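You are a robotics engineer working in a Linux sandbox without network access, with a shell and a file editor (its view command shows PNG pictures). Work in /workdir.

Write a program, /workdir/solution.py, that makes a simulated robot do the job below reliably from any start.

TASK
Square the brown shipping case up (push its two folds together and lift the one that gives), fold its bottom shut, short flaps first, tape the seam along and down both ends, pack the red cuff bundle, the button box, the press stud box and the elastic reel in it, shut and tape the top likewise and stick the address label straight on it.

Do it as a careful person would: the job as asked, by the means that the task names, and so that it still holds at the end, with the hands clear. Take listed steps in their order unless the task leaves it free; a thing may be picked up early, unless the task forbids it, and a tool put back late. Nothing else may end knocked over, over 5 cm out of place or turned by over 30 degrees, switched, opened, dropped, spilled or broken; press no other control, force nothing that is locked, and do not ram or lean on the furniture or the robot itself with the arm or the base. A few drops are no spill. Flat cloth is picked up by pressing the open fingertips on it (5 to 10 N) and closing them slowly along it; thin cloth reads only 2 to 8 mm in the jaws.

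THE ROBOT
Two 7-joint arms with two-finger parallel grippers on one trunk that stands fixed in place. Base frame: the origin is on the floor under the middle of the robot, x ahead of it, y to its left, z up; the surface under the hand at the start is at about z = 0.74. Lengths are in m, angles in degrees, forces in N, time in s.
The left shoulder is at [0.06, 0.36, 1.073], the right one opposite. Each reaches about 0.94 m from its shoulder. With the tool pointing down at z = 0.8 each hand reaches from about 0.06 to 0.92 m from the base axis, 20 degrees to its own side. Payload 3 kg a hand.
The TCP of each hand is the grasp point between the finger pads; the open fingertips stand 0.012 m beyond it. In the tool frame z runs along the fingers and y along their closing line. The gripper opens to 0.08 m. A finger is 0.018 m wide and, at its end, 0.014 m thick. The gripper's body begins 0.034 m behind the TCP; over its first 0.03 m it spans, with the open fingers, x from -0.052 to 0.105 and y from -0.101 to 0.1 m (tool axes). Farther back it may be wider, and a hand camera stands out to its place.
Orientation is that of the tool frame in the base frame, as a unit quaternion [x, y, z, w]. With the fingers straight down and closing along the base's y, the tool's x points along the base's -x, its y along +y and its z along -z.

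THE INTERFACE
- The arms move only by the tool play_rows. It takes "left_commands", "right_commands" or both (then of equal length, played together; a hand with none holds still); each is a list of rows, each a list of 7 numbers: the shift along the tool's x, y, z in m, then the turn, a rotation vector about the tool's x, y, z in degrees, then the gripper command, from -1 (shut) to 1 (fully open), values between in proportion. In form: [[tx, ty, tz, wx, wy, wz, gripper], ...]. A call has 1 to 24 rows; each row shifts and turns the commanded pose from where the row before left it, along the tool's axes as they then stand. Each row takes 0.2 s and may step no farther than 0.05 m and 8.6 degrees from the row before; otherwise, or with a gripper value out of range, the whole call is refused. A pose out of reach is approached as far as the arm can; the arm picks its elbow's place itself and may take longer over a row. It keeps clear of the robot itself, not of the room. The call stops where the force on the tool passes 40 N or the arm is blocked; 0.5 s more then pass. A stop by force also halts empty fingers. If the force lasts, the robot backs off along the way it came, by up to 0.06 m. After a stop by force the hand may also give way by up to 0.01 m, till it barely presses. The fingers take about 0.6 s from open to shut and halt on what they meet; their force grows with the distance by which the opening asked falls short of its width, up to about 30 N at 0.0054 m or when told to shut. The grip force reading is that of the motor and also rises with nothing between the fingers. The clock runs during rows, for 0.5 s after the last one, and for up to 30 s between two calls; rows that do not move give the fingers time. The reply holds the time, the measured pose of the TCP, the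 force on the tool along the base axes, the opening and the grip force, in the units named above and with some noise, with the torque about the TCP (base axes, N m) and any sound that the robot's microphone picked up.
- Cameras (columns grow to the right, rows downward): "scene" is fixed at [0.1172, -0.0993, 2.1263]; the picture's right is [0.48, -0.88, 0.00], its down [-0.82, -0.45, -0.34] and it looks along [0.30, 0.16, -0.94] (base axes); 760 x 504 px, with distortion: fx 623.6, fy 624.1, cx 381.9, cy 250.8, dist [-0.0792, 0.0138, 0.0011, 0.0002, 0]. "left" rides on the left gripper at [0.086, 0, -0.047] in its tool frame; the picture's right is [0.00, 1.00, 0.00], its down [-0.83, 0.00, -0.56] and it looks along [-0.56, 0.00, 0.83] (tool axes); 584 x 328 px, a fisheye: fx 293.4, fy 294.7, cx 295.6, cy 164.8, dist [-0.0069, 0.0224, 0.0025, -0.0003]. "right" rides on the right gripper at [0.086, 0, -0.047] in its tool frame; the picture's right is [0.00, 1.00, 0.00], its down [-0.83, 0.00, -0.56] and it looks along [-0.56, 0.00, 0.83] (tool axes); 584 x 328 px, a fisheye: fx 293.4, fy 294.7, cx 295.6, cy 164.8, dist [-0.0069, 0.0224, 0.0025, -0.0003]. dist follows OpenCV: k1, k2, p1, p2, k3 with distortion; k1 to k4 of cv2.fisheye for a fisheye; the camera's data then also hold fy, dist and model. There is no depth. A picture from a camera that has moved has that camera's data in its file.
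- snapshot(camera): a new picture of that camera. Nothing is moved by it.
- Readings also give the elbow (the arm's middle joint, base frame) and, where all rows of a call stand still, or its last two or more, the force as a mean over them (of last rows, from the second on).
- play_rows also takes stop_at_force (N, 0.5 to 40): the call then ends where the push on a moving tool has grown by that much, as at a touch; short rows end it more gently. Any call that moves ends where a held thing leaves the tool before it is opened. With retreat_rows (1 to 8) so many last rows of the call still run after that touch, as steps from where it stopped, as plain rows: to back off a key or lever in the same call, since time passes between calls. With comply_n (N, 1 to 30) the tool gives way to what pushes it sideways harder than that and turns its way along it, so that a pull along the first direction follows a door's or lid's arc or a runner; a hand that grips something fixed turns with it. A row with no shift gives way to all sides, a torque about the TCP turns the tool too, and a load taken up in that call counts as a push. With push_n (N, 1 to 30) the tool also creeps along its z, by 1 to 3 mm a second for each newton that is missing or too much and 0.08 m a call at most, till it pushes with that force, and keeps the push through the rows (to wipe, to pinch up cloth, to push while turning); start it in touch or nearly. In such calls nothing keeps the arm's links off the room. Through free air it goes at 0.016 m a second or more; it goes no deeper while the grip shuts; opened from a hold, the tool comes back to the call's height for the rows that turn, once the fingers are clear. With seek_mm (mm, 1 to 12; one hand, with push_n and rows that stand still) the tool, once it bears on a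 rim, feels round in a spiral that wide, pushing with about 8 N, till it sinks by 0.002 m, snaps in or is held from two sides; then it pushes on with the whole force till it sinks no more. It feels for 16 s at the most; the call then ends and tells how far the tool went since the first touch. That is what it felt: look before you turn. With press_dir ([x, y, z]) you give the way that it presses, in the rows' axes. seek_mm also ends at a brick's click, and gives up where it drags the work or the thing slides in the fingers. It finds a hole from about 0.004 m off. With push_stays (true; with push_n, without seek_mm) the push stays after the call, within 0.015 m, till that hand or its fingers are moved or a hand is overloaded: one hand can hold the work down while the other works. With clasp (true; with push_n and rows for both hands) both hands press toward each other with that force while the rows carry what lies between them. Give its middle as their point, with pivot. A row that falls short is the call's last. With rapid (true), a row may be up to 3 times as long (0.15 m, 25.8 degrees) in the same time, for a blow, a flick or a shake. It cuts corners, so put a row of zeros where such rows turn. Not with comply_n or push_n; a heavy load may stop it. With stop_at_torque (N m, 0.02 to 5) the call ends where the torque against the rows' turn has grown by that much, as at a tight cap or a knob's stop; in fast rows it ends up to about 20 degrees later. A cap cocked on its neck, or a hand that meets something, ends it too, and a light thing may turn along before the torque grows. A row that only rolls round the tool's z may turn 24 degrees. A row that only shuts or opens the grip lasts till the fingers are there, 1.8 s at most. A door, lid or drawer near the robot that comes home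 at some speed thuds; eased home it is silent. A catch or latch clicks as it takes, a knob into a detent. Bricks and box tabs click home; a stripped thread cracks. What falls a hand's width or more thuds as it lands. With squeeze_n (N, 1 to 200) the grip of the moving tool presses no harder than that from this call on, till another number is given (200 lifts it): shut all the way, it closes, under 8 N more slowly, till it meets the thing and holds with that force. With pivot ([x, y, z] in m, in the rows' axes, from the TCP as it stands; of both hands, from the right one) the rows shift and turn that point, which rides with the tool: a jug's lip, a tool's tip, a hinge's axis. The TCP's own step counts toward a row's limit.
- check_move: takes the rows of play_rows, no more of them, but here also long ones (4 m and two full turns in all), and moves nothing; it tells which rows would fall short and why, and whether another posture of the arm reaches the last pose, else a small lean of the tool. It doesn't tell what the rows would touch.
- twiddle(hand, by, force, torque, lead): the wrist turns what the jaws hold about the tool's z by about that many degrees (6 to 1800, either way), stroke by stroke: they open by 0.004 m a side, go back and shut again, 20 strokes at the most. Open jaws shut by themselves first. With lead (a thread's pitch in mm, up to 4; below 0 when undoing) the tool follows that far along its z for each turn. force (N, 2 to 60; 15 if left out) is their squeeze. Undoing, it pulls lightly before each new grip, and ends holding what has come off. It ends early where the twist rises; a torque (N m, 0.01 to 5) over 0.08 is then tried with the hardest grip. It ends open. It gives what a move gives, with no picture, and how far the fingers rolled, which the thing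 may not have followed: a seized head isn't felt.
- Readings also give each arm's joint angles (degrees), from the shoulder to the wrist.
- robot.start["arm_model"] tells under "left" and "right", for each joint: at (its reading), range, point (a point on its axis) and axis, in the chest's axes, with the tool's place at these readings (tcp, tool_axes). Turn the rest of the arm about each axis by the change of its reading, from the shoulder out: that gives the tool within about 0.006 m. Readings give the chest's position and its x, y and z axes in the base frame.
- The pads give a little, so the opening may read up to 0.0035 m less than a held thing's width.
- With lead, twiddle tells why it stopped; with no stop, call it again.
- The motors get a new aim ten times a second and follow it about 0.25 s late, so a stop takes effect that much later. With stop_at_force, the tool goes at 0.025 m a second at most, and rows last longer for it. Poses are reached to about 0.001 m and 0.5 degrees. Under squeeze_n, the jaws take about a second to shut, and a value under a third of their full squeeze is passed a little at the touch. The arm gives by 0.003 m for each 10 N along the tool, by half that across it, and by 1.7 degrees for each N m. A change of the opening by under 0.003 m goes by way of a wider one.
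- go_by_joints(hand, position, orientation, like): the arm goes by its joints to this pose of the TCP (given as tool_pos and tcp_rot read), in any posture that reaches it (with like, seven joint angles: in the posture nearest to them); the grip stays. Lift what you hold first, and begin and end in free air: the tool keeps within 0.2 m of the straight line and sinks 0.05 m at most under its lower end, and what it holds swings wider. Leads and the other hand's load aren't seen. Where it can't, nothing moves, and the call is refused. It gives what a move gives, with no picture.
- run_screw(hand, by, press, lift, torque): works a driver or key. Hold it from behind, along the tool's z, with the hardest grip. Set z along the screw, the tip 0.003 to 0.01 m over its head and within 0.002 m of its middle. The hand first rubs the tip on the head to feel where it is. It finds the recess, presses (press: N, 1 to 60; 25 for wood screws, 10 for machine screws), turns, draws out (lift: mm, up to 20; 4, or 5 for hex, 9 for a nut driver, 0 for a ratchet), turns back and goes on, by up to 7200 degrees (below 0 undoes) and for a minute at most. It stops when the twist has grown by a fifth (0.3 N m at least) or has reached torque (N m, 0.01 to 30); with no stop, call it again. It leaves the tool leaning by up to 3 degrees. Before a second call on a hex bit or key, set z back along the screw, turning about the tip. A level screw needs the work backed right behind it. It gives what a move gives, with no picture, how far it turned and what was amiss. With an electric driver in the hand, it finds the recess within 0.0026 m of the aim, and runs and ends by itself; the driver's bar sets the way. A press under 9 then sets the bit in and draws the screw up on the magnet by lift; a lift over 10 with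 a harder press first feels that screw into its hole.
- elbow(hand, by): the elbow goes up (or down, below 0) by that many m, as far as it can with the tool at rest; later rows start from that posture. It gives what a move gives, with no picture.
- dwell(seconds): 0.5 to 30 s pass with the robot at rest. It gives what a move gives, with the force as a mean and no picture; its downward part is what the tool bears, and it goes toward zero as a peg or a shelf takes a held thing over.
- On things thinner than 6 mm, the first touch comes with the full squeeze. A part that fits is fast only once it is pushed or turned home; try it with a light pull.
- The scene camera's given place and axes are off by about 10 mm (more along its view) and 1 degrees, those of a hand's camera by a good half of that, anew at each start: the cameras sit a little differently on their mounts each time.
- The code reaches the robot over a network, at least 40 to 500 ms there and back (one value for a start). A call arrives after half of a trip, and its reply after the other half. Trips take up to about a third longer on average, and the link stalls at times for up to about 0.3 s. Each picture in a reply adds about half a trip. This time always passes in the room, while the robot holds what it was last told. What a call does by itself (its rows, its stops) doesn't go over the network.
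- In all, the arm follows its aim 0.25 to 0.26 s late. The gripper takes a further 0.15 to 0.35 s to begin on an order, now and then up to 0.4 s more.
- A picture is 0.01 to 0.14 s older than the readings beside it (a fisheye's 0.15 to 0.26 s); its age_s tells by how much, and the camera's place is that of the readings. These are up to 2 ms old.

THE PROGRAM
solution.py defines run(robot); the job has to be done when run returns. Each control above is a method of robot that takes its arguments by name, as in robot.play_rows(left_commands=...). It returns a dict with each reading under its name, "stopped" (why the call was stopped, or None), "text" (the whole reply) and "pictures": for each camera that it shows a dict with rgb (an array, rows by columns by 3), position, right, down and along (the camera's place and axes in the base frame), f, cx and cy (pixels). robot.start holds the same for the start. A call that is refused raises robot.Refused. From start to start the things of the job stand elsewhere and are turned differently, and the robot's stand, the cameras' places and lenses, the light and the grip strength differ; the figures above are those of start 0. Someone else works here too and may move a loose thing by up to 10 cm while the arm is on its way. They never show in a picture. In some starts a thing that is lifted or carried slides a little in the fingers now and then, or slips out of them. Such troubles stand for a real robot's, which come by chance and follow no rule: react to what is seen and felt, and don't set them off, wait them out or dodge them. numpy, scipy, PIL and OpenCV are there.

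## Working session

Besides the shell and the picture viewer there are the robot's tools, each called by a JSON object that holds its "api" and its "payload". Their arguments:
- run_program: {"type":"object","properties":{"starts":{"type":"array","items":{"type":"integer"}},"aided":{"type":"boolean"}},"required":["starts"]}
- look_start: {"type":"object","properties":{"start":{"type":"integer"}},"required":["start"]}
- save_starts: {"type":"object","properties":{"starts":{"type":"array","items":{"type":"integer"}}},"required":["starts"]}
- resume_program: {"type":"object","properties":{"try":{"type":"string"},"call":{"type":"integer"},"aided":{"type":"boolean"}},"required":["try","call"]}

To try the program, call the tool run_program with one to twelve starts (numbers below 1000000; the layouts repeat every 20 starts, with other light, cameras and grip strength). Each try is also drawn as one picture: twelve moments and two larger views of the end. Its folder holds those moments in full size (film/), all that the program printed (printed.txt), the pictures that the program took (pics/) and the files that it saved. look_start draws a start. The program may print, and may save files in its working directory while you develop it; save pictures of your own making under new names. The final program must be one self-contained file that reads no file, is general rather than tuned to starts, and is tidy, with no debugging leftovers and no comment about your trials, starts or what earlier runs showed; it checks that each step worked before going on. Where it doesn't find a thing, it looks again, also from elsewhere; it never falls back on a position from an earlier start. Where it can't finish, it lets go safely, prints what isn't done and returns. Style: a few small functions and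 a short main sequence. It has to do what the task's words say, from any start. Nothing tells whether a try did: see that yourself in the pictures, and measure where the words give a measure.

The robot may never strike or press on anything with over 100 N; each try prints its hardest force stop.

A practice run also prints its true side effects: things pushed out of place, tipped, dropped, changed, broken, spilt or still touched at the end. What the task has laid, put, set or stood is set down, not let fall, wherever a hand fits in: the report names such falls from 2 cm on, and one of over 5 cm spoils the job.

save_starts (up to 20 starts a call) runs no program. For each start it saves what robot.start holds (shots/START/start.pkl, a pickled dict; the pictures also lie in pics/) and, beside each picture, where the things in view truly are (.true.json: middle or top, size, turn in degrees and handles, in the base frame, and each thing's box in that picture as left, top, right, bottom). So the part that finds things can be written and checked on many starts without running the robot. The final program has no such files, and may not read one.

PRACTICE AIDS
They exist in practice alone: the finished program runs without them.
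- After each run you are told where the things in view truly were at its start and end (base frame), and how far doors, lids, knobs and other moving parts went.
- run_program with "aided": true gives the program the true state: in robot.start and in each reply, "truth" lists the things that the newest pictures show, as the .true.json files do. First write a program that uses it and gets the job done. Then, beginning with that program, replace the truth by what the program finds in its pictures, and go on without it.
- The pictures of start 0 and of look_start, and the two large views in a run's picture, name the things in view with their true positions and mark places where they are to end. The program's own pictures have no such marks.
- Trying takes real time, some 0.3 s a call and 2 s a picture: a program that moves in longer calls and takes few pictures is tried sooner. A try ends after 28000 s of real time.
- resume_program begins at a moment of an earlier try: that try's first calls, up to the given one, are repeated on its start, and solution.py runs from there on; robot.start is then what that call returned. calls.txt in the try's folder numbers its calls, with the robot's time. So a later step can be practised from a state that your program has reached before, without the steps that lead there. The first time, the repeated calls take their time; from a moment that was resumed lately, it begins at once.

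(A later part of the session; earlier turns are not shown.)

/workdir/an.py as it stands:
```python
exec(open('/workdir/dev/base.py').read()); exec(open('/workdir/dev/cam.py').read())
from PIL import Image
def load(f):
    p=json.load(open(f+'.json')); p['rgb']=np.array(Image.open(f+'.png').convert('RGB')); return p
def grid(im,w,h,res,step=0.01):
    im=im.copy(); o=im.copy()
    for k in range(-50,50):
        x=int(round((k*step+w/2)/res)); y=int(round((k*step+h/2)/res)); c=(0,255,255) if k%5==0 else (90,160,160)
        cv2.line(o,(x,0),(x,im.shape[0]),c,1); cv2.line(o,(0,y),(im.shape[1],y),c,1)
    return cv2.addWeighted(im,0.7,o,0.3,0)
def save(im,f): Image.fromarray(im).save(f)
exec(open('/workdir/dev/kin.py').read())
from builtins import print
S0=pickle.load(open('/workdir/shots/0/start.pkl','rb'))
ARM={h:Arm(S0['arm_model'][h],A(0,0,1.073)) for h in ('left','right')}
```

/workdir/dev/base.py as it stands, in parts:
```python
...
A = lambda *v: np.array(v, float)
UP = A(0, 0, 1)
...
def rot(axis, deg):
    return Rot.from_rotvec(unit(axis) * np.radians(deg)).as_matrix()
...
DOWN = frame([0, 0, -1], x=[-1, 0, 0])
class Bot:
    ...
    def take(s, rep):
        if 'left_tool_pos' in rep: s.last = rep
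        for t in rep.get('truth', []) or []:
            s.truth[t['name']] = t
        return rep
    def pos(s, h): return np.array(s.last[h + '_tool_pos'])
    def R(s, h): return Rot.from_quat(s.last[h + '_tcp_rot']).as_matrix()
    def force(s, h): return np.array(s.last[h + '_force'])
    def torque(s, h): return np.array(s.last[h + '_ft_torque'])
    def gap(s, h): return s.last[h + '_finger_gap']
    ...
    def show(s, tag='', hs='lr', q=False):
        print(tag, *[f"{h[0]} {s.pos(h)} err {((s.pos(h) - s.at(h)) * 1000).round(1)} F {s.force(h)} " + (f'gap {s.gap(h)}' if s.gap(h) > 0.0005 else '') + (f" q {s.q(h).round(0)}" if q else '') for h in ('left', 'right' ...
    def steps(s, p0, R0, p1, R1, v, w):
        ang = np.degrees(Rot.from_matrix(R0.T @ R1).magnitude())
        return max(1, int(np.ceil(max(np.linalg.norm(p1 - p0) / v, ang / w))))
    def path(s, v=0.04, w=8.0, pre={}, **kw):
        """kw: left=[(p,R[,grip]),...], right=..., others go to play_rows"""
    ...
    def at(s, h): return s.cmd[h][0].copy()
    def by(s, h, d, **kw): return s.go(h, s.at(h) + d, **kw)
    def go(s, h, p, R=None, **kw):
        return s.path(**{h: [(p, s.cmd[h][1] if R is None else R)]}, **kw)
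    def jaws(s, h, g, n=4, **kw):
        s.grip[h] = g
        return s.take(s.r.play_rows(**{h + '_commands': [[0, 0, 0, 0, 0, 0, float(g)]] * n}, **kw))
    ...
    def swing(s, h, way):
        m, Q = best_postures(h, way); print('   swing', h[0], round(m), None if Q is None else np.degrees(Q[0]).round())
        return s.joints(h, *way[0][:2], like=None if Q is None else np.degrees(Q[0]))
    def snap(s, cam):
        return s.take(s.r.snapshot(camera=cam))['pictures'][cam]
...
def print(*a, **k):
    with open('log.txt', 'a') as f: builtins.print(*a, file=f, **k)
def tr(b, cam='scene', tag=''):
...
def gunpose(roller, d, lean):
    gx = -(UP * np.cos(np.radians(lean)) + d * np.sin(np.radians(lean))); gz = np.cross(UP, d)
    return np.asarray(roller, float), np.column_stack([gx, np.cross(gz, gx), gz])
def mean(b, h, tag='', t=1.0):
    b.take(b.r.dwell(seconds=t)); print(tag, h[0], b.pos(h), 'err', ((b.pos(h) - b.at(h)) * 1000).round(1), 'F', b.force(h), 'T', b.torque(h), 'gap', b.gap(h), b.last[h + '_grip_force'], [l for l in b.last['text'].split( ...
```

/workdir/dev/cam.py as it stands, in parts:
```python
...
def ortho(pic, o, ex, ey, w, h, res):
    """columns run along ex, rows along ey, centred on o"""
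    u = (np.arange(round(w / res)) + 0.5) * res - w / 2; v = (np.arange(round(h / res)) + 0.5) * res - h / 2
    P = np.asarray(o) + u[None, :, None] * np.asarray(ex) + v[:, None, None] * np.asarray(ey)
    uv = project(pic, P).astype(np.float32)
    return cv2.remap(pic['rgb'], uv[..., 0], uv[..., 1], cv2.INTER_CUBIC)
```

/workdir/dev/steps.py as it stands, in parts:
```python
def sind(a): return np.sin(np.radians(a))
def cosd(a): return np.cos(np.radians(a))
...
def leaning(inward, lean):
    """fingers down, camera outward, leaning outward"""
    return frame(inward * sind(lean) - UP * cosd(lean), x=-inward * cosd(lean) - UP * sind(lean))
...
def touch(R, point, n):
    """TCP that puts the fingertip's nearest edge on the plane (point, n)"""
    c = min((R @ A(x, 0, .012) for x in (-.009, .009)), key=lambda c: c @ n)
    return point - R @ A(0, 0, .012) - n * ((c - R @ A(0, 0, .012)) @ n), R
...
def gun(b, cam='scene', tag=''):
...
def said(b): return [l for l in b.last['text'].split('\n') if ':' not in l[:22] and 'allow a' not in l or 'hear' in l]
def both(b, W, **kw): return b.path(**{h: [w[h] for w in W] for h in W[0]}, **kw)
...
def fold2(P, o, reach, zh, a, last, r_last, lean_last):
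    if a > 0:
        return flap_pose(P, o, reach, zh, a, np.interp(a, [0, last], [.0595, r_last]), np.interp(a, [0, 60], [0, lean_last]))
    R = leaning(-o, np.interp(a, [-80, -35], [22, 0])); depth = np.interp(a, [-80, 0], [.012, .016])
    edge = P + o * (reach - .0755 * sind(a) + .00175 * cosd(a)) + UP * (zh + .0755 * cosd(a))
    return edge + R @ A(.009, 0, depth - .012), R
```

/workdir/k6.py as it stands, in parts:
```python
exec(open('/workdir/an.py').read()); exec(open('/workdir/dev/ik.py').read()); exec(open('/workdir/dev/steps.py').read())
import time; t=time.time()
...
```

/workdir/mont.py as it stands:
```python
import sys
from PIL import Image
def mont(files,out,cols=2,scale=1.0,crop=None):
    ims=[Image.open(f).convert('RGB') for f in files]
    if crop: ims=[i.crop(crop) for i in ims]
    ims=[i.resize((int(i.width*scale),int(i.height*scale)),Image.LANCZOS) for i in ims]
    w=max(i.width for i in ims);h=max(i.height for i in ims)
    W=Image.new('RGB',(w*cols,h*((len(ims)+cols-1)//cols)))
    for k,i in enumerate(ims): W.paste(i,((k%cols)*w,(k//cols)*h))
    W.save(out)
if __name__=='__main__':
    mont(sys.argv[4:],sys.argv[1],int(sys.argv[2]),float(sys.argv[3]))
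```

```bash
cd /workdir
cat >> dev/steps.py <<'EOF'
def clasp_pose(P, yaw, z, off):
    v = rot(UP, yaw) @ A(0, 1, 0)
    return {h: touch(leaning(-o, 20), P + o * (.0785 + off) + UP * z, o) for h, o in (('right', -v), ('left', v))}
def press(b, h, n, want, zero=0, most=.012):
    """move along n until the hand presses with that force; how far it went"""
    went = 0
    for k in range(5):
        b.take(b.r.dwell(seconds=.5)); f = -(b.force(h) - zero) @ n
        if abs(f - want) < .25 * want: break
        step = np.clip(np.clip((want - f) * .0003, -.003, .003), -most - went, most - went); b.by(h, n * step); went += step
    print('   press', h, round(f, 1), round(went * 1000, 1)); return went
def tape(b, P, u, top):
    v = np.cross(UP, u); d = -u; pg = A(-.181, .036, -.004); e = .1135 + .012; fix = np.zeros(3)
    def tool(s, z, lean):
        p, G = gunpose(P + d * s + UP * (top + z) + fix, d, lean); return p + G @ pg, G @ DOWN
    def roll(W, tag):
        b.path(right=[tool(*w) for w in W], v=.004, w=2); print(tag, said(b), b.force('right') - zero, b.force('left'))
        if b.last['stopped']: raise SystemExit
    b.path(right=[(A(.58, -.3, 1.2), tool(0, 0, -5)[1]), tool(-e - .02, .12, -5), tool(-e - .02, -.05, -5)], w=5); b.show(q=True)
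    b.take(b.r.dwell(seconds=1)); zero = b.force('right'); b.snap('right')
    RL = leaning(u, 20); hp = touch(RL, P + d * .065 + UP * top - v * .003, UP)[0]; b.grip['left'] = 1
    b.swing('left', [(hp + UP * .2, RL), (hp, RL)])
    b.go('left', hp + UP * .08); b.go('left', hp - UP * .003, v=.008); press(b, 'left', -UP, 20); gun(b)
    b.go('right', *tool(-e - .002, -.05, -5)); fix = fix + d * press(b, 'right', d, 4, zero)
    roll([(-e - .002, 0, -5)], 'up')
    roll([(-.1135 - .014 * cosd(a), .009 * sind(a), -5) for a in (30, 60, 90)] + [(-.1, .009, 0)], 'corner')
    fix = fix - UP * press(b, 'right', -UP, 9, zero)
    roll([(-.04, .009, 10)], 'top'); fix = fix - UP * press(b, 'right', -UP, 12, zero)
    b.by('left', UP * .03, v=.005); gun(b, 'left')
    RL = leaning(-v, 40); hp = touch(RL, P + v * .058 + UP * top, UP)[0]
    b.path(left=[(b.at('left') + v * .15 + UP * .03, b.cmd['left'][1]), (hp + v * .1 + UP * .06, RL), (hp + UP * .02, RL)]); b.go('left', hp, v=.005); press(b, 'left', -UP, 18)
    roll([(.03, .010, 10)], 'top'); roll([(.08, .010, 20)], 'top'); roll([(.1135, .010, 35)], 'top')
    fix = fix * A(1, 1, 1) - d * (fix @ d)
    roll([(.1135 + .008 * cosd(a), .010 * sind(a), 52 - a / 90 * 17) for a in (60, 30, 0)] + [(e - .004, -.012, 52)], 'corner')
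    fix = fix - d * press(b, 'right', -d, 5, zero)
    for z in (-.05, -.065, -.074): roll([(e - .004, z, 52)], f'down {z}')
    for a in (48, 45, 42, 39, 36):
        roll([(e - .004, -.074, a)], f'cut {a}')
        if 'snap' in b.last['text']: break
    roll([(e + .04, -.07, 42), (e + .04, .1, 30)], 'away'); b.by('left', UP * .1)
EOF
cat > dev/e18.py <<'EOF'
def run(robot):
    b = Bot(robot); b.grip = dict(right=1, left=1)
    P0 = A(.549, -.005, .74); P = A(.571, .02, .74); cp = lambda P, yaw, off: clasp_pose(P, yaw, .08, off)
    both(b, [cp(P0 + UP * .1, -45, .03), cp(P0, -45, .015)]); both(b, [cp(P0, -45, -.005)], v=.004); b.show('clasp')
    both(b, [cp(P0 + (P - P0) * t + UP * .004 * (t < 1), -45 + 45 * t, -.005) for t in np.linspace(0, 1, 10)], v=.01, w=3); b.show('turned')
    both(b, [cp(P, 0, .02)], v=.004); both(b, [cp(P + UP * .2, 0, .1)]); tr(b)
    b.swing('left', [(A(.5, .42, 1.12), DOWN)])
    Rw = rot(UP, 27); g = A(.607, -.363, .769) + Rw @ A(0.139 - .178, -0.059 + .042, -.004); b.grip['right'] = .3
    b.swing('right', [(g + UP * .3, Rw @ DOWN), (g, Rw @ DOWN)]); b.snap('right')
    b.go('right', g + UP * .03); b.snap('right'); b.go('right', g, v=.005, stop_at_force=4)
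    b.jaws('right', -1, 8); mean(b, 'right', 'gripped'); b.snap('right'); b.by('right', UP * .1, v=.01); b.by('right', UP * .25, v=.03)
    try: tape(b, P, A(1, 0, 0), .1046)
    except SystemExit: return
    b.swing('left', [(A(.5, .42, 1.12), DOWN)])
    b.path(right=[(A(.58, -.3, 1.2), b.cmd['right'][1]), (g + UP * .3, Rw @ DOWN), (g + UP * .025, Rw @ DOWN)], w=5); b.snap('right')
    b.go('right', g - UP * .005, v=.004, stop_at_force=4); b.jaws('right', .3); b.by('right', UP * .3); gun(b)
EOF
cat dev/base.py dev/ik.py dev/steps.py dev/e18.py > solution.py
```

```text
(no output)
```

{"api": "resume_program", "payload": {"try": "runs/035_start15", "call": 412, "aided": true}}

```text
start 15: the program ran to its end; ended at 1126 s after 93 calls; force stops 0; side effects: none; picture: runs/036_start15/film.png
truly, at the start (base frame, m): brown shipping case middle [0.522, 0.045, 0.742], turned -101.0 degrees; red cuff bundle middle [0.52, 0.424, 0.762], turned 75.0 degrees; brown shipping case inside top [0.478, 0.053, 0.818], turned -101.0 degrees; button box middle [0.642, 0.388, 0.762], turned 159.0 degrees; press stud box middle [0.666, 0.469, 0.764], turned 167.0 degrees; elastic reel middle [0.537, 0.509, 0.766], turned 73.0 degrees; address label middle [0.853, -0.194, 0.815], turned -78.0 degrees; brown shipping case back bottom flap middle [0.407, -0.086, 0.751], turned to 0.0 degrees (shut 90.0, open 0.0); brown shipping case right bottom flap middle [0.404, -0.121, 0.744], turned to -0.0 degrees (shut 90.0, open 0.0); brown shipping case back wall middle [0.494, -0.102, 0.751], turned to 178.0 degrees (shut 90.0, open 0.0); brown shipping case right wall middle [0.487, -0.137, 0.744], turned to 2.0 degrees (shut 90.0, open 0.0); brown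 shipping case front bottom flap middle [0.435, 0.062, 0.742], turned to 0.0 degrees (shut 90.0, open 0.0); brown shipping case left bottom flap middle [0.445, 0.095, 0.748], turned to 0.0 degrees (shut 90.0, open 0.0); brown shipping case left wall middle [0.529, 0.08, 0.748], turned to 2.0 degrees (shut 90.0, open 0.0); brown shipping case back top flap middle [0.581, -0.119, 0.751], turned to 0.0 degrees (shut 90.0, open 0.0); grey trims tray middle [0.587, 0.448, 0.748], turned 73.0 degrees
truly, at the end (base frame, m): brown shipping case middle [0.576, -0.056, 0.792], turned -180.0 degrees; address label middle [0.853, -0.194, 0.815], turned -78.0 degrees; red tape gun middle [0.605, -0.364, 0.769], turned 27.0 degrees; grey trims tray middle [0.587, 0.448, 0.748], turned 73.0 degrees; brown shipping case front top flap middle [0.576, -0.034, 0.875], turned to 34.2 degrees (shut 90.0, open 0.0); brown shipping case back top flap middle [0.575, 0.074, 0.873], turned to 38.5 degrees (shut 90.0, open 0.0)
truly, parts that move: brown shipping case back bottom flap turns from 90 (shut) to 0 (open) degrees: 0 at the start, 0 to 90.1 on the way, 90 at the end; brown shipping case right bottom flap turns from 90 (shut) to 0 (open) degrees: -0 at the start, -0 to 89.7 on the way, 89.7 at the end; brown shipping case back wall turns from 90 (shut) to 0 (open) degrees: 178 at the start, 90.1 to 178 on the way, 90.2 at the end; brown shipping case right wall turns from 90 (shut) to 0 (open) degrees: 2 at the start, 2 to 89.9 on the way, 89.8 at the end; brown shipping case front bottom flap turns from 90 (shut) to 0 (open) degrees: 0 at the start, 0 to 90 on the way, 90 at the end; brown shipping case left bottom flap turns from 90 (shut) to 0 (open) degrees: 0 at the start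, 0 to 89.7 on the way, 89.7 at the end; brown shipping case left wall turns from 90 (shut) to 0 (open) degrees: 2 at the start, 2 to 89.9 on the way, 89.8 at the end; brown shipping case back top flap turns from 90 (shut) to 0 (open) degrees: 0 at the start, -77.5 to 90.3 on the way, 38.5 at the end
```

```bash
cd /workdir; ./lg 1 190; tail -1 runs/036*/calls.txt
```

```text
clasp l [0.6119 0.0612 0.8309] err [ 2.   5.3 -0.4] F [ 7.6  6.8 -1.8] gap 0.0798 r [ 0.4851 -0.0691  0.8298] err [-3.  -3.2 -1.5] F [-8.6 -7.   0.2] gap 0.08 
turned l [0.5705 0.1112 0.8323] err [-0.5  5.1  1. ] F [-1.   7.9  1.3] gap 0.0797 r [ 0.5705 -0.0706  0.8319] err [-0.5 -4.5  0.6] F [-0.1 -8.4  0.9] gap 0.08 
  case [0.572, -0.057, 0.792] yaw 180.0 tilt 90; ftf=32.3 batf=37.8 baw=90.1 rtf=85.7 ltf=85.6 babof=90
   swing l 42 [ -3. -20.  -5. 132.  -2.  67.  -6.]
   swing r 41 [ 78. -21. -77. 123. -23.  64. -14.]
gripped r [ 0.5798 -0.3964  0.7661] err [-0.2 -0.5  1.1] F [-0.8  0.1 -0.2] T [ 0.   -0.27 -0.02] gap 0.0219 22.7 []
 l [0.5002 0.4202 1.1199] err [ 0.2  0.2 -0.1] F [-0.1  0.4  0.2] gap 0.0798 q [ -3. -20.  -4. 132.  -1.  67.  -7.] r [0.7677 0.0247 0.9703] err [-0.4  0.7 -1.5] F [ 0.4  0.3 -4.2] gap 0.022
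   swing l 40 [ 23.  -4.  17. 130. -18.  40.  53.]
   press left 15.6 4.2
  gun in tool [-0.039  0.018  0.001] case [0.572, -0.057, 0.792] 180.0 90 90.0 90.0
   press right -0.1 6.3
up [] [ 0.3 -1.2 -0.1] [-2.4  1.9 16.3]
corner [] [ 0.2 -0.5  6.9] [-1.5  1.3 16. ]
   press right 8.2 0
top [] [ 0.4 -0.5  8. ] [-2.1  1.1 16. ]
   press right 10.2 2.4
  gun in tool [-0.038  0.017  0.001] case [0.572, -0.057, 0.792] 180.0 90 90.0
   press left 14.5 4.9
top [] [ 2.1  0.5 14. ] [-2.1 -1.1 14. ]
top [] [ 0.  -1.1  8.9] [-2.7 -0.3 14.2]
top [] [-0.6  0.4 -0.3] [-3.1 -0.6 13.5]
corner [] [-18.3  -0.6  23.4] [ 4.1 -1.1 12.1]
   press right -0.1 -4.6
down -0.05 [] [-0.7 -0.2 -0.4] [ 2.5 -0.1 13. ]
down -0.065 [] [-0.8 -0.8  0.1] [ 2.2 -0.9 14.7]
down -0.074 [] [-0.5  0.9 -1.3] [ 1.9 -0.6 13.6]
cut 48 [] [-0.7  0.6 -0.4] [ 3.2 -0.7 14. ]
cut 45 [] [-0.1 -0.5 -0.2] [ 3.1 -0.4 13.6]
cut 42 [] [-2.5 -1.4  0. ] [ 3.  -0.3 14.2]
cut 39 [] [-9.6 -0.3  3.8] [ 3.8  0.  12.6]
cut 36 [] [-13.5   0.1   7.5] [ 3.8 -1.3 11.5]
away [] [-1.1 -1.5  0.7] [ 3.5 -0.2 13.7]
   swing l 42 [ -3. -20.  -5. 132.  -2.  67.  -6.]
  gun in tool [-0.036  0.016  0.299] case [0.576, -0.056, 0.792] -180.0 90
505 1126.0 s snapshot
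```

```bash
cd /workdir && for r in 026 027 028; do echo == $r; cut -c1-200 runs/${r}_start15/log.txt; done; ls runs/036*/pics | grep png
```

```text
== 026
 l [0.5002 0.4198 1.1202] err [0.1 0.  0.1] F [-0.2  0.   0.4] gap 0.0798 q [ -4. -20.  -4. 132.  -1.  68.  -7.] r [0.77   0.0235 1.1962] err [ 1.9 -0.3  0.7] F [ 0.  -0.2 -4.6] gap 0.0219 q [ 1. 40. 
upright r [0.7699 0.0238 1.1961] err [1.8 0.  0.6] F [ 0.2  0.2 -2.9] T [0.05 0.06 0.  ] gap 0.0219 22.9 []
  gun in tool [-0.038  0.017 -0.004] case [0.571, -0.057, 0.866] 0.0 90 47.6 47.4
  gun in tool [-0.038  0.017 -0.003] case [0.571, -0.057, 0.866] 0.0 90 47.6 47.4
 l [0.5004 0.42   1.12  ] err [ 0.3  0.2 -0.1] F [-1.4 -0.4 -0.5] gap 0.0798 q [ -4. -20.  -4. 132.  -1.  68.  -7.] r [0.7675 0.0239 1.0469] err [-0.6  0.1  1.4] F [-0.1  0.5 -5. ] gap 0.0219 q [ 0. 5
   swing l 39 [ 34.  -8.   6. 124. -16.  50.  49.]
hold l [0.5016 0.0189 0.9335] err [-0.3 -0.9  5.8] F [-2.2  0.6 10.7] T [-0.03  0.04  0.04] gap 0.0689 0.1 []
  gun in tool [-0.037  0.018 -0.004] case [0.572, -0.057, 0.866] 0.0 90 89.2 89.8
hold l [0.5016 0.0185 0.933 ] err [-0.3 -1.3  8.3] F [-2.1  1.1 17. ] T [0.19 0.12 0.02] gap 0.0689 0.1 []
  gun in tool [-0.038  0.017 -0.004] case [0.572, -0.058, 0.866] 0.0 90 90.3 90.3
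wall r [0.7465 0.0244 1.0464] err [ 0.3 -0.1  0.3] F [ 1.  -0.4 -4.7] T [-0.01 -0.24 -0.04] gap 0.0219 22.6 []
0.0016381985686287903
  gun in tool [-0.038  0.018 -0.004] case [0.572, -0.058, 0.866] 0.0 90 84.6 85.3
== 027
now l [0.5016 0.0177 0.9368] err [0. 0. 0.] F [-1.  0.  9.] T [0.05 0.04 0.03] gap 0.0696 0.0 []
hold l [0.5017 0.0179 0.9328] err [-0.2 -1.9  7.1] F [-2.  -0.1 23.1] T [ 0.28  0.17 -0.02] gap 0.0691 0.2 []
press ["right joints allow a turn about the tool's z of: [60.0, -270.0]", 'heard: rip']
    r [0.7441 0.023  1.0456] err [ 0.5 -0.8  0.1] F [ 3.7  0.6 -3.5] T [ 0.05 -0.61 -0.09] gap 0.0221 23.4 []
  gun in tool [-0.037  0.018 -0.004] case [0.571, -0.058, 0.866] 0.0 90 90.3 90.3
up ["right joints allow a turn about the tool's z of: [50.0, -270.0]"]
    r [0.7443 0.0226 1.07  ] err [ 0.7 -1.2 -0.5] F [ 2.8  0.3 -3.8] T [ 0.01 -0.49 -0.03] gap 0.022 23.3 []
  gun in tool [-0.038  0.018 -0.003] case [0.571, -0.058, 0.866] 0.0 90 90.3 90.3
up ["right joints allow a turn about the tool's z of: [50.0, -270.0]"]
    r [0.7431 0.0231 1.0952] err [-0.5 -0.7 -0.3] F [ 3.4  0.1 -2.8] T [ 0.03 -0.33  0.  ] gap 0.022 23.2 []
  gun in tool [-0.038  0.018 -0.003] case [0.571, -0.058, 0.866] 0.0 90 90.3 90.3
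corner ["right joints allow a turn about the tool's z of: [50.0, -270.0]"]
    r [0.7371 0.0241 1.1043] err [ 1.   0.3 -0.2] F [ 0.4 -0.5 -3.7] T [-0.01  0.04  0.03] gap 0.0217 22.8 []
  gun in tool [-0.038  0.018 -0.003] case [0.571, -0.058, 0.866] 0.0 90 90.3 90.3
top ["right joints allow a turn about the tool's z of: [60.0, -260.0]", 'heard: rip, rip']
    r [0.6978 0.024  1.1094] err [0.8 0.2 1.1] F [ 0.1  0.2 -0.5] T [0.03 0.13 0.02] gap 0.0217 23.3 []
  gun in tool [-0.038  0.018 -0.004] case [0.572, -0.058, 0.866] 0.0 90 90.3 90.3
top ["right joints allow a turn about the tool's z of: [70.0, -250.0]", 'heard: rip']
    r [0.651  0.0245 1.1119] err [-0.1  0.7  1.2] F [-0.1  0.  -0.3] T [0.   0.15 0.  ] gap 0.0217 22.9 []
  gun in tool [-0.038  0.017 -0.003] case [0.572, -0.058, 0.866] 0.0 90 90.3 90.3
top ["right joints allow a turn about the tool's z of: [80.0, -240.0]", 'heard: rip']
    r [0.6148 0.0248 1.1128] err [-0.2  1.   2. ] F [0.7 0.2 3.1] T [ 0.05  0.03 -0.01] gap 0.0217 22.8 []
  gun in tool [-0.038  0.017 -0.003] case [0.572, -0.058, 0.866] 0.0 90 90.3 90.3
  gun in tool [-0.038  0.017 -0.003] case [0.572, -0.058, 0.866] 0.0 90 90.3 90.3
== 028
press [] [ -7.  20.  31. 112.  97.  67.  38.]
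    r [0.6147 0.024  1.1129] err [-0.3  0.2  4.1] F [-0.8  0.6 10.9] T [-0.05  0.34  0.  ] gap 0.0221 23.1 []
  gun in tool [-0.038  0.017 -0.003] case [0.572, -0.058, 0.866] 0.0 90 90.3 90.3
  gun in tool [-0.039  0.018 -0.003] case [0.572, -0.057, 0.866] 0.0 90 90.3 90.3
   !! ['stopped in row 6 (left hand): the force on the tool passed its limit at 43 N (the readings are from after the stop); the commanded pose is now the measured one']
hold l [0.573  0.0879 0.9339] err [0.  0.2 0. ] F [-0.7  0.   5.3] T [-0.02  0.03  0.03] gap 0.0799 0.0 []
top ['heard: rip, rip, rip'] [ -8.   9.  32. 125. 103.  70.  34.]
    r [0.5453 0.0236 1.1128] err [ 0.3 -0.2  2. ] F [ 1.3 -0.3  5.6] T [-0.09 -0.06  0.01] gap 0.022 23.0 []
  gun in tool [-0.038  0.017 -0.004] case [0.572, -0.058, 0.866] 0.0 90 90.3 90.3
top ['heard: rip, rip, rip'] [ -7.  -5.  34. 140. 111.  74.  21.]
    r [0.4633 0.0231 1.1098] err [ 0.4 -0.7  1.1] F [ 0.7 -0.2  3.5] T [-0.07 -0.22 -0.01] gap 0.0221 23.2 []
  gun in tool [-0.037  0.018 -0.003] case [0.572, -0.058, 0.866] 0.0 90 90.3 90.3
top ['heard: rip'] [ -3. -16.  35. 153. 119.  77.   5.]
    r [0.3829 0.023  1.0942] err [-0.3 -0.8 -1. ] F [-1.7  0.1 -1.2] T [-0.01  0.41 -0.04] gap 0.0219 22.9 []
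  gun in tool [-0.038  0.018 -0.003] case [0.572, -0.058, 0.866] 0.0 90 90.3 90.3
corner [] [ -1. -20.  40. 161. 127.  79. -17.]
    r [0.3288 0.0231 1.057 ] err [-0.7 -0.7 -1.1] F [-0.5  0.4 -3.7] T [0.02 0.29 0.  ] gap 0.0219 23.0 []
  gun in tool [-0.038  0.017 -0.004] case [0.572, -0.058, 0.866] 0.0 90 90.3 90.3
down ['heard: rip'] [ -3. -14.  40. 161. 126.  79. -22.]
    r [0.3288 0.0227 1.0321] err [-0.7 -1.1 -1. ] F [-0.5  0.1 -4.2] T [ 0.    0.49 -0.03] gap 0.0219 23.0 []
  gun in tool [-0.038  0.017 -0.004] case [0.573, -0.057, 0.866] 0.0 90 90.2 90.3
down [] [ -4.  -8.  41. 160. 125.  79. -28.]
    r [0.3291 0.0221 1.0061] err [-0.4 -1.7 -2. ] F [-1.7  0.4 -4.5] T [ 0.04  0.52 -0.04] gap 0.0219 23.5 []
  gun in tool [-0.038  0.017 -0.004] case [0.574, -0.057, 0.866] 0.0 90 90.2 90.3
cut 45 [] [ -4.  -8.  39. 158. 124.  78. -18.]
    r [0.3468 0.0227 1.0197] err [-0.7 -1.1 -2. ] F [-1.7  0.5 -4.3] T [ 0.    0.45 -0.03] gap 0.0219 22.7 []
  gun in tool [-0.038  0.017 -0.004] case [0.574, -0.057, 0.866] 0.0 90 90.2 90.3
cut 40 ['heard: snap'] [ -5.  -8.  38. 156. 122.  78. -12.]
    r [0.3605 0.0224 1.0289] err [-0.7 -1.4 -1.2] F [-2.2 -0.8 -4.7] T [ 0.04  0.61 -0.07] gap 0.022 23.1 []
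  gun in tool [-0.039  0.017 -0.004] case [0.575, -0.057, 0.866] 1.0 90 90.2 90.3
cut 35 [] [ -5.  -7.  38. 154. 120.  77.  -5.]
    r [0.3742 0.0235 1.0365] err [-1.5 -0.3 -0.7] F [-3.6  0.5 -2.8] T [ 0.    0.65 -0.04] gap 0.0221 23.2 []
  gun in tool [-0.038  0.017 -0.004] case [0.575, -0.057, 0.866] 1.0 90 90.2 90.2
cut 30 [] [ -6.  -5.  37. 151. 118.  76.   1.]
    r [0.3906 0.0231 1.0419] err [-0.1 -0.7 -1.2] F [-3.9 -1.2 -2.2] T [-0.02  0.74  0.05] gap 0.0226 23.0 []
  gun in tool [-0.039  0.016 -0.003] case [0.577, -0.057, 0.866] 1.0 90 90.1 90.2
cut 25 [] [ -6.  -4.  36. 149. 116.  76.   6.]
    r [0.4047 0.0238 1.0483] err [-1.4  0.   0.7] F [-6.6 -1.4  0.2] T [0.04 0.71 0.06] gap 0.0226 22.4 []
  gun in tool [-0.038  0.016 -0.004] case [0.58, -0.056, 0.866] 2.0 90 90.1 90.2
cut 20 [] [ -6.  -2.  35. 147. 115.  75.  12.]
    r [0.4197 0.0238 1.0523] err [-2.2  0.   1.6] F [-7.4  0.2  4.9] T [0.05 0.74 0.08] gap 0.0228 23.1 []
  gun in tool [-0.039  0.015 -0.003] case [0.581, -0.056, 0.866] 2.0 90 90.1 90.2
481_scene.png
487_scene.png
490_right.png
492_right.png
496_right.png
502_right.png
511_scene.png
533_left.png
572_right.png
576_scene.png
```

```bash
cd /workdir && P=runs/036_start15/pics; python3 mont.py v/a.png 2 1.1 $P/492_right.png $P/496_right.png $P/502_right.png $P/533_left.png $P/572_right.png $(ls runs/027_start15/pics/*left.png | tail -1)
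```

```text
(no output)
```

View /workdir/v/a.png

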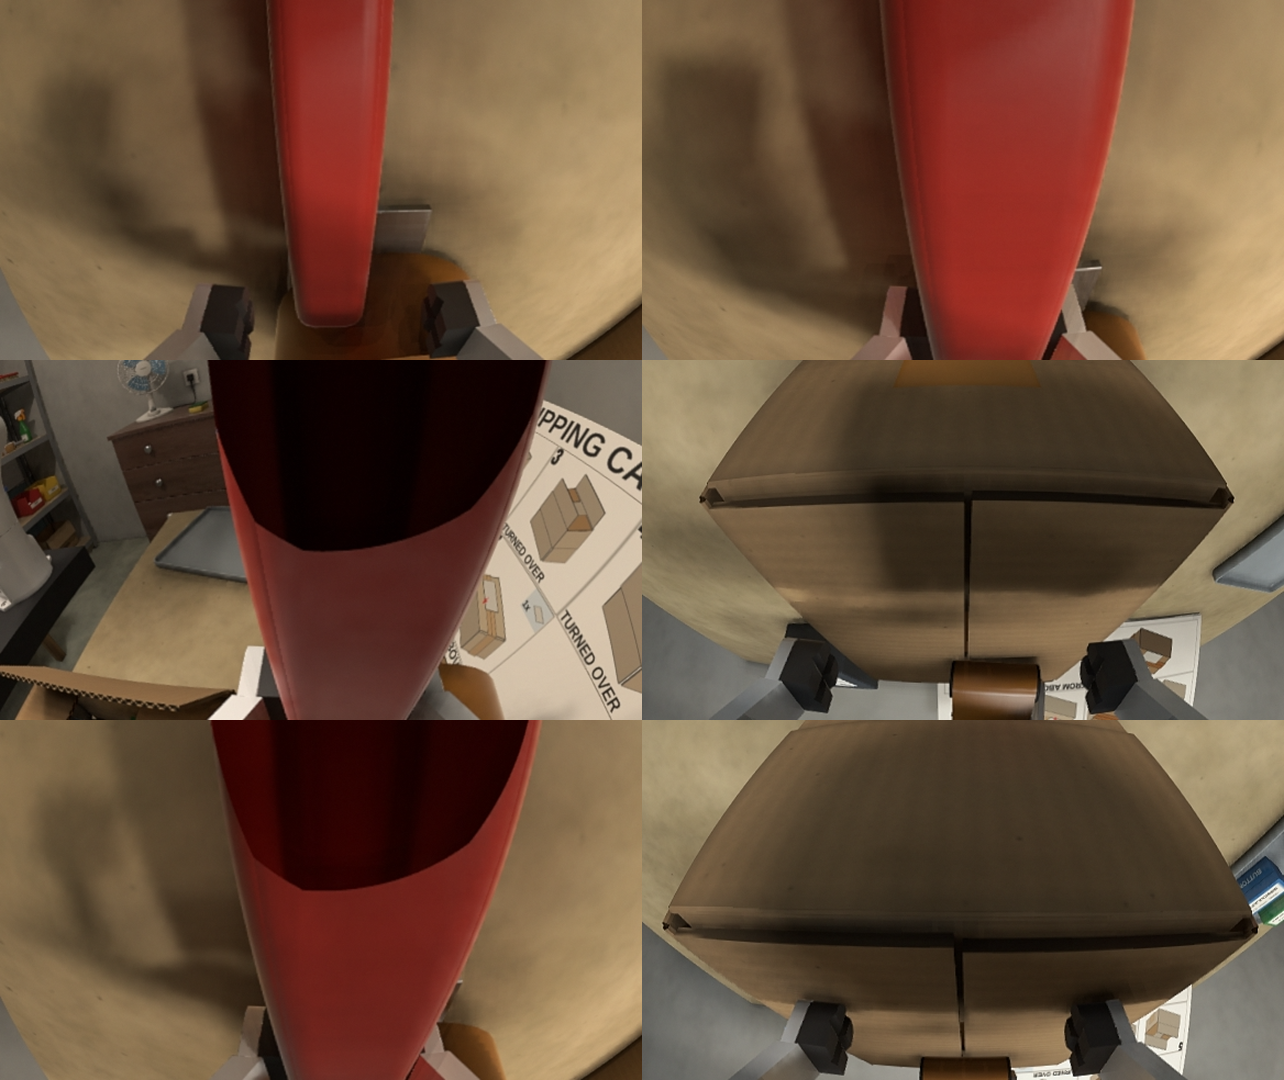

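```bash
cd /workdir && cat > /tmp/m.py <<'EOF'
exec(open('/workdir/an.py').read())
import glob
ims=[]
for f,top in (('runs/036_start15/pics/533_left',.1046),(sorted(glob.glob('runs/027_start15/pics/*left.png'))[-1][:-4],.1783)):
    p=load(f); print(p['position'])
    ims.append(grid(ortho(p,A(.572,.02,.74+top),A(1,0,0),A(0,-1,0),.3,.2,.0005),.3,.2,.0005))
save(np.hstack(ims),'v/a.png')
EOF
python3 /tmp/m.py; python3 mont.py v/b.png 2 0.85 runs/036_start15/pics/511_scene.png runs/036_start15/film/0[4-6]*.png; ls runs/036_start15/film
```

```text
[0.4059, 0.018, 0.897]
[0.405, 0.0193, 0.949]
00_809s.png
01_875s.png
02_941s.png
03_941s.png
04_946s.png
05_959s.png
06_1003s.png
07_1056s.png
08_1115s.png
09_1115s.png
10_1126s.png
11_1126s.png
```

View /workdir/v/a.png

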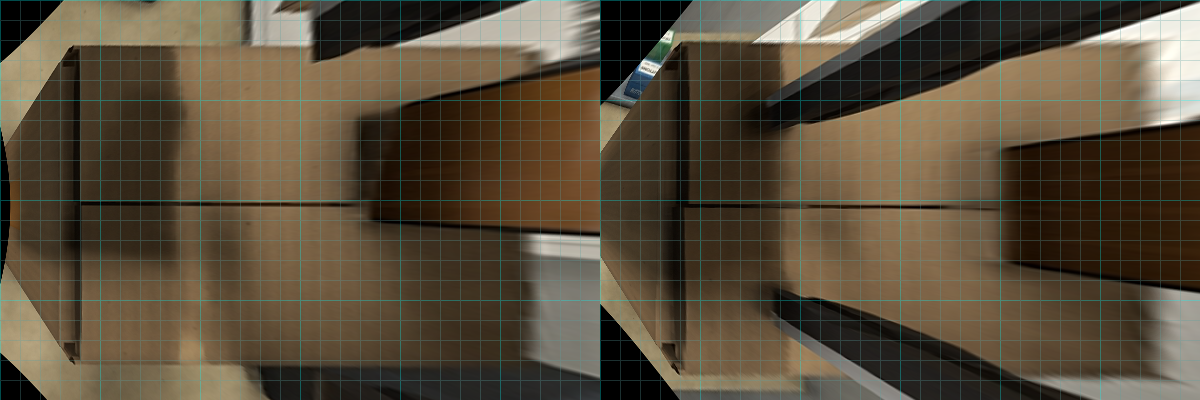

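```bash
cd /workdir
python3 - <<'EOF'
s=open('/workdir/dev/steps.py').read()
s=s[:s.index('def press(')]+'''def press(b, h, n, want, zero=0, most=.012):
    """move along n until the hand presses with that force; how far it went"""
    went = 0; p0 = b.at(h); log = ''
    for k in range(10):
        b.take(b.r.dwell(seconds=.5)); f = -(b.force(h) - zero) @ n; log += f' {went * 1000:.1f}/{(b.pos(h) - p0) @ n * 1000:.1f}:{f:.1f}'
        if abs(f - want) < .25 * want: break
        step = np.clip(np.clip((want - f) * .0004, -.003, .003), -most - went, most - went); b.by(h, n * step); went += step
        if 'heard' in b.last['text']: log += ' rip'
    print('   press', h, log); return went
RG = rot(A(0, 1, 0), -5) @ DOWN
def tape(b, P, u, top, pg):
    v = np.cross(UP, u); d = -u; e = .1135 + .012; fix = np.zeros(3)
    def tool(s, z, lean):
        p, G = gunpose(P + d * s + UP * (top + z) + fix, d, lean); return p + G @ pg, G @ RG
    def roll(W, tag):
        b.path(right=[tool(*w) for w in W], v=.004, w=2)
        print(tag, said(b), b.force('right') - zero, 'T', b.torque('right'), 'err', ((b.pos('right') - b.at('right')) * 1000).round(1), np.degrees(Rot.from_matrix(b.R('right') @ b.cmd['right'][1].T).as_rotvec()).round(1), b.gap('right'))
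        if b.last['stopped']: raise SystemExit
    zero = 0
    b.path(right=[(A(.58, -.3, 1.2), tool(0, 0, -5)[1]), tool(-e - .02, .12, -5)], w=5); roll([(-e - .02, -.05, -5)], 'ready'); b.show(q=True)
    b.take(b.r.dwell(seconds=1)); zero = b.force('right'); gun(b)
    RL = leaning(u, 20); hp = touch(RL, P + d * .065 + UP * top - v * .003, UP)[0]; b.grip['left'] = 1
    b.swing('left', [(hp + UP * .2, RL), (hp, RL)])
    b.go('left', hp + UP * .08); b.go('left', hp - UP * .003, v=.008); press(b, 'left', -UP, 20)
    roll([(-e - .002, -.05, -5)], 'near'); k1 = press(b, 'right', d, 3.5, zero, .015); fix = d * k1; roll([(-e - .002, -.05, -5)], 'on')
    roll([(-e - .002, -.002, -5)], 'up'); fix = d * (k1 - .005)
    roll([(-.1135 - .013 * cosd(a), .013 * sind(a), -5) for a in (15, 45, 70, 90)] + [(-.11, .013, 0)], 'corner')
    fix = fix - UP * press(b, 'right', -UP, 9, zero)
    roll([(-.04, .013, 10)], 'top'); fix = fix - UP * press(b, 'right', -UP, 12, zero)
    b.by('left', UP * .03, v=.005); gun(b, 'left')
    RL = leaning(-v, 40); hp = touch(RL, P + v * .058 + UP * top, UP)[0]
    b.path(left=[(b.at('left') + v * .15 + UP * .03, b.cmd['left'][1]), (hp + v * .1 + UP * .06, RL), (hp + UP * .02, RL)]); b.go('left', hp, v=.005); press(b, 'left', -UP, 18)
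    fix = fix - d * (fix @ d)
    roll([(.03, .014, 10)], 'top'); roll([(.08, .014, 20)], 'top'); roll([(.108, .014, 35)], 'top'); fix = fix - UP * press(b, 'right', -UP, 5, zero)
    fix = fix + UP * .003
    roll([(.1135 + .015 * cosd(a), .014 * sind(a), 52 - a / 90 * 17) for a in (90, 60, 30, 0)] + [(e + .003, -.006, 52)], 'corner')
    fix = -d * press(b, 'right', -d, 4, zero)
    for z in (-.03, -.05, -.065, -.074): roll([(e + .003, z, 52)], f'down {z}')
    for a in (48, 45, 42, 39, 36):
        roll([(e + .003, -.074, a)], f'cut {a}')
        if 'snap' in b.last['text']: break
    roll([(e + .04, -.07, 42), (e + .04, .1, 30)], 'away'); b.by('left', UP * .1)
'''
open('/workdir/dev/steps.py','w').write(s)
s=open('/workdir/dev/e18.py').read()
s=s[:s.index("    Rw = rot(UP, 27)")]+'''    Rw = rot(UP, 27); g = A(.607, -.363, .769) + Rw @ A(0.139 - .2, -0.059 + .042, -.014); b.grip['right'] = .3; R = Rw @ RG; print(R[:, 0])
    b.swing('right', [(g + UP * .3, R), (g, R)])
    b.go('right', g + UP * .03); b.go('right', g - UP * .004, v=.004, stop_at_force=6); b.show('touch', 'r'); g[2] = b.pos('right')[2]; b.go('right', g - UP * .001); mean(b, 'right', 'palm')
    b.jaws('right', -1, 8); mean(b, 'right', 'gripped'); gun(b); b.by('right', UP * .1, v=.01); b.by('right', UP * .25, v=.03); gun(b)
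    try: tape(b, P, A(1, 0, 0), .1046, A(-.203, .036, g[2] - .769))
    except SystemExit: return
    b.swing('left', [(A(.5, .42, 1.12), DOWN)])
    b.path(right=[(A(.58, -.3, 1.2), b.cmd['right'][1]), (g + UP * .3, R), (g + UP * .025, R)], w=5); gun(b)
    b.go('right', g - UP * .005, v=.004, stop_at_force=4); b.jaws('right', .3); b.by('right', UP * .3); gun(b)
'''
open('/workdir/dev/e18.py','w').write(s)
EOF
python3 -c "
exec(open('an.py').read()); print((rot(A(0,1,0),-5)@DOWN)[:,0])"
cat dev/base.py dev/ik.py dev/steps.py dev/e18.py > solution.py
```

```text
[-0.9962  0.     -0.0872]
```

{"api": "resume_program", "payload": {"try": "runs/035_start15", "call": 412, "aided": true}}

```text
start 15: the program ran to its end; ended at 1166 s after 123 calls; force stops 0; side effects: none; picture: runs/037_start15/film.png
truly, at the start (base frame, m): brown shipping case middle [0.522, 0.045, 0.742], turned -101.0 degrees; red cuff bundle middle [0.52, 0.424, 0.762], turned 75.0 degrees; brown shipping case inside top [0.478, 0.053, 0.818], turned -101.0 degrees; button box middle [0.642, 0.388, 0.762], turned 159.0 degrees; press stud box middle [0.666, 0.469, 0.764], turned 167.0 degrees; elastic reel middle [0.537, 0.509, 0.766], turned 73.0 degrees; address label middle [0.853, -0.194, 0.815], turned -78.0 degrees; brown shipping case back bottom flap middle [0.407, -0.086, 0.751], turned to 0.0 degrees (shut 90.0, open 0.0); brown shipping case right bottom flap middle [0.404, -0.121, 0.744], turned to -0.0 degrees (shut 90.0, open 0.0); brown shipping case back wall middle [0.494, -0.102, 0.751], turned to 178.0 degrees (shut 90.0, open 0.0); brown shipping case right wall middle [0.487, -0.137, 0.744], turned to 2.0 degrees (shut 90.0, open 0.0);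 brown shipping case front bottom flap middle [0.435, 0.062, 0.742], turned to 0.0 degrees (shut 90.0, open 0.0); brown shipping case left bottom flap middle [0.445, 0.095, 0.748], turned to 0.0 degrees (shut 90.0, open 0.0); brown shipping case left wall middle [0.529, 0.08, 0.748], turned to 2.0 degrees (shut 90.0, open 0.0); brown shipping case back top flap middle [0.581, -0.119, 0.751], turned to 0.0 degrees (shut 90.0, open 0.0); grey trims tray middle [0.587, 0.448, 0.748], turned 73.0 degrees
truly, at the end (base frame, m): brown shipping case middle [0.573, -0.057, 0.792], turned -180.0 degrees; address label middle [0.853, -0.194, 0.815], turned -78.0 degrees; red tape gun middle [0.607, -0.363, 0.769], turned 27.0 degrees; grey trims tray middle [0.587, 0.448, 0.748], turned 73.0 degrees; brown shipping case front top flap middle [0.573, -0.019, 0.843], turned to 89.9 degrees (shut 90.0, open 0.0)
truly, parts that move: brown shipping case back bottom flap turns from 90 (shut) to 0 (open) degrees: 0 at the start, 0 to 0 on the way, 0 at the end; brown shipping case right bottom flap turns from 90 (shut) to 0 (open) degrees: -0 at the start, -0 to -0 on the way, -0 at the end; brown shipping case back wall turns from 90 (shut) to 0 (open) degrees: 178 at the start, 90.1 to 178 on the way, 90.1 at the end; brown shipping case right wall turns from 90 (shut) to 0 (open) degrees: 2 at the start, 2 to 89.9 on the way, 89.9 at the end; brown shipping case front bottom flap turns from 90 (shut) to 0 (open) degrees: 0 at the start, 0 to 0 on the way, 0 at the end; brown shipping case left bottom flap turns from 90 (shut) to 0 (open) degrees: 0 at the start, 0 to 0 on the way, 0 at the end; brown shipping case left wall turns from 90 (shut) to 0 (open) degrees: 2 at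 the start, 2 to 89.9 on the way, 89.9 at the end; brown shipping case back top flap turns from 90 (shut) to 0 (open) degrees: 0 at the start, 0 to 90.3 on the way, 90.3 at the end
```

```bash
cd /workdir; ./lg 1 190 | tail -n +4; tail -1 runs/037*/calls.txt
```

```text
   swing l 42 [ -3. -20.  -5. 132.  -2.  67.  -6.]
[-0.8876 -0.4523 -0.0872]
   swing r 34 [-12.  -9.   6. 132.   5.  52. -36.]
touch r [ 0.56   -0.4059  0.753 ] err [-0.4 -0.1  2. ] F [-0.2  2.6  3.7] gap 0.0521 
palm r [ 0.5601 -0.406   0.753 ] err [-0.3 -0.2  1. ] F [-0.6 -0.3  2.4] T [ 0.04  0.07 -0.01] gap 0.0521 0.1 []
gripped r [ 0.5605 -0.4057  0.7531] err [0.1 0.1 1.1] F [-1.1 -0.1  3. ] T [-0.01 -0.02 -0.02] gap 0.0218 22.9 []
  gun in tool [-0.062  0.017 -0.011] case [0.571, -0.057, 0.792] 180.0 90
  gun in tool [-0.062  0.018 -0.009] case [0.571, -0.057, 0.792] 180.0 90
ready [] [ 0.2 -0.5 -4.1] T [0.07 0.1  0.03] err [-1.9 -3.1  3.3] [ 0.  -0.2  0.2] 0.0218
 l [0.5003 0.4198 1.1196] err [ 0.3 -0.2 -0.4] F [ 0.2 -0.6  0.2] gap 0.0798 q [ -3. -20.  -4. 132.  -2.  68.  -6.] r [0.7682 0.0329 0.997 ] err [-1.9 -3.1  3.3] F [ 0.2 -0.5 -4.1] gap 0.021
  gun in tool [-0.062  0.017 -0.01 ] case [0.571, -0.057, 0.792] 180.0 90
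   swing l 40 [ 23.  -4.  17. 130. -18.  40.  53.]
   press left  0.0/-4.9:11.2 3.0/-2.9:15.3
near [] [ 0.7 -0.1 -0.5] T [ 0.05  0.05 -0.06] err [-2.7 -3.2  2.6] [-0.  -0.3  0.1] 0.0218
   press right  0.0/2.7:0.3 1.3/2.8:-0.3 2.8/4.8:0.4 4.0/5.8:-0.1 5.5/6.9:2.2 6.0/7.4:2.5 6.4/7.4:2.0 7.0/8.6:3.4
on [] [ 3.2 -0.6 -0.1] T [ 0.03 -0.58  0.03] err [-1.6 -2.4  3.4] [-0.3 -0.9  0.3] 0.022
up [] [ 0.4 -0.3  0. ] T [ 0.04 -0.1   0.02] err [-0.7 -1.7  2.7] [-0.2 -0.   0.2] 0.022
corner [] [ 1.2 -0.9  0.7] T [0.06 0.06 0.06] err [-0.8 -1.5  2.1] [-0.2  0.   0.2] 0.0219
   press right  0.0/-2.2:-0.1 3.0/0.5:-0.2 rip 6.0/2.0:6.7 6.9/2.1:8.1
top [] [ 1.5 -0.7  8.7] T [-0.12 -0.1   0.03] err [-0.7 -1.2  4.8] [-0.3 -0.2 -0.2] 0.0219
   press right  0.0/-4.8:8.7 1.3/-4.8:11.1
  gun in tool [-0.063  0.017 -0.01 ] case [0.571, -0.057, 0.792] 180.0 90
   press left  0.0/-0.0:3.4 3.0/0.2:11.9 5.4/0.3:17.5
top ['heard: rip, rip'] [ 2.  -0.5  8.9] T [-0.1  -0.12 -0.02] err [-1.1 -1.5  4.9] [-0.3 -0.6 -0.1] 0.0219
top ['heard: rip, rip, rip'] [-0.2 -0.7  7.6] T [-0.06 -0.14 -0.03] err [-0.6 -1.8  4. ] [-0.3 -0.5  0.2] 0.0219
top ['heard: rip'] [ 1.3 -1.   3.2] T [-0.03 -0.09 -0.02] err [-2.  -2.   3.6] [-0.3 -0.  -0.1] 0.0218
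   press right  0.0/-3.7:3.3 0.7/-3.2:7.0 -0.1/-3.3:2.9 0.7/-3.0:5.8
corner [] [-0.7 -0.6  0. ] T [ 0.05  0.33 -0.02] err [-1.3 -2.7  4. ] [-0.   0.1 -0.1] 0.0218
   press right  0.0/-1.3:0.2 1.5/0.6:-0.3 3.2/2.1:-0.2 4.9/3.4:1.4 6.0/4.2:1.6 6.9/5.5:2.2 7.6/5.7:0.9 8.9/6.1:1.4 9.9/7.6:2.5 10.5/8.4:0.7
down -0.03 [] [-1.9  0.2  0.6] T [0.09 0.67 0.  ] err [-1.7 -2.9  2.9] [ 0.1  0.7 -0.2] 0.0224
down -0.05 [] [-0.7 -1.  -0.2] T [ 0.06  0.56 -0.02] err [-2.1 -2.   2.6] [ 0.1  0.5 -0.2] 0.0224
down -0.065 [] [-1.5 -0.4  0.4] T [ 0.08  0.58 -0.04] err [-2.  -2.7  2.5] [ 0.   0.4 -0.1] 0.0224
down -0.074 [] [-0.9  0.3 -0.1] T [ 0.06  0.41 -0.04] err [-2.2 -2.2  2.6] [ 0.   0.4 -0.1] 0.0224
cut 48 [] [-2.1  0.2 -0.1] T [ 0.05  0.62 -0.07] err [-2.6 -1.8  2.7] [-0.1  0.1 -0.1] 0.0224
cut 45 [] [-6.6  0.9  2.7] T [ 0.08  0.73 -0.02] err [-4.1 -1.6  3. ] [0.  0.1 0.1] 0.0225
cut 42 [] [-8.9 -0.4  5.6] T [ 0.01  0.78 -0.03] err [-5.  -1.6  3.9] [-0.1  0.   0.5] 0.0231
cut 39 [] [-12.3  -1.    9.3] T [ 0.03  0.7  -0.02] err [-6.  -1.3  4.3] [-0.   0.3  0.2] 0.0233
cut 36 [] [-13.1  -0.7  11.4] T [ 0.05  0.69 -0.04] err [-5.6 -0.5  6. ] [0.  0.2 0.4] 0.0245
away [] [ 0.2  0.  -0.6] T [ 0.05  0.22 -0.03] err [-2.4 -1.3  1.7] [-0.1 -0.3  0.1] 0.0247
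   swing l 42 [ -3. -20.  -5. 132.  -2.  67.  -6.]
  gun in tool [-0.062  0.017 -0.006] case [0.573, -0.057, 0.792] -180.0 90
  gun in tool [-0.031  0.017  0.292] case [0.573, -0.057, 0.792] -180.0 90
535 1166.3 s snapshot
```

```bash
cd /workdir && ls runs/037*/pics | grep png; ls runs/037*/film; P=runs/037_start15/pics; python3 - <<'EOF'
from PIL import Image
import glob
P=sorted(glob.glob('/workdir/runs/037*/pics/*.png'))
f=Image.open('/workdir/runs/037_start15/film.png')
W=Image.new('RGB',(1280,900)); W.paste(f.crop((0,600,1280,1000)),(0,0))
W.paste(Image.open(P[-2]).crop((250,130,570,380)).resize((640,500),Image.LANCZOS),(0,400)); W.paste(Image.open(P[-1]).crop((250,130,570,380)).resize((640,500),Image.LANCZOS),(640,400)); W.save('/workdir/v/a.png')
EOF
```

```text
482_scene.png
488_scene.png
497_scene.png
500_scene.png
506_scene.png
546_left.png
603_scene.png
607_scene.png
00_946s.png
01_946s.png
02_958s.png
03_975s.png
04_981s.png
05_1003s.png
06_1003s.png
07_1057s.png
08_1113s.png
09_1159s.png
10_1166s.png
11_1166s.png
```

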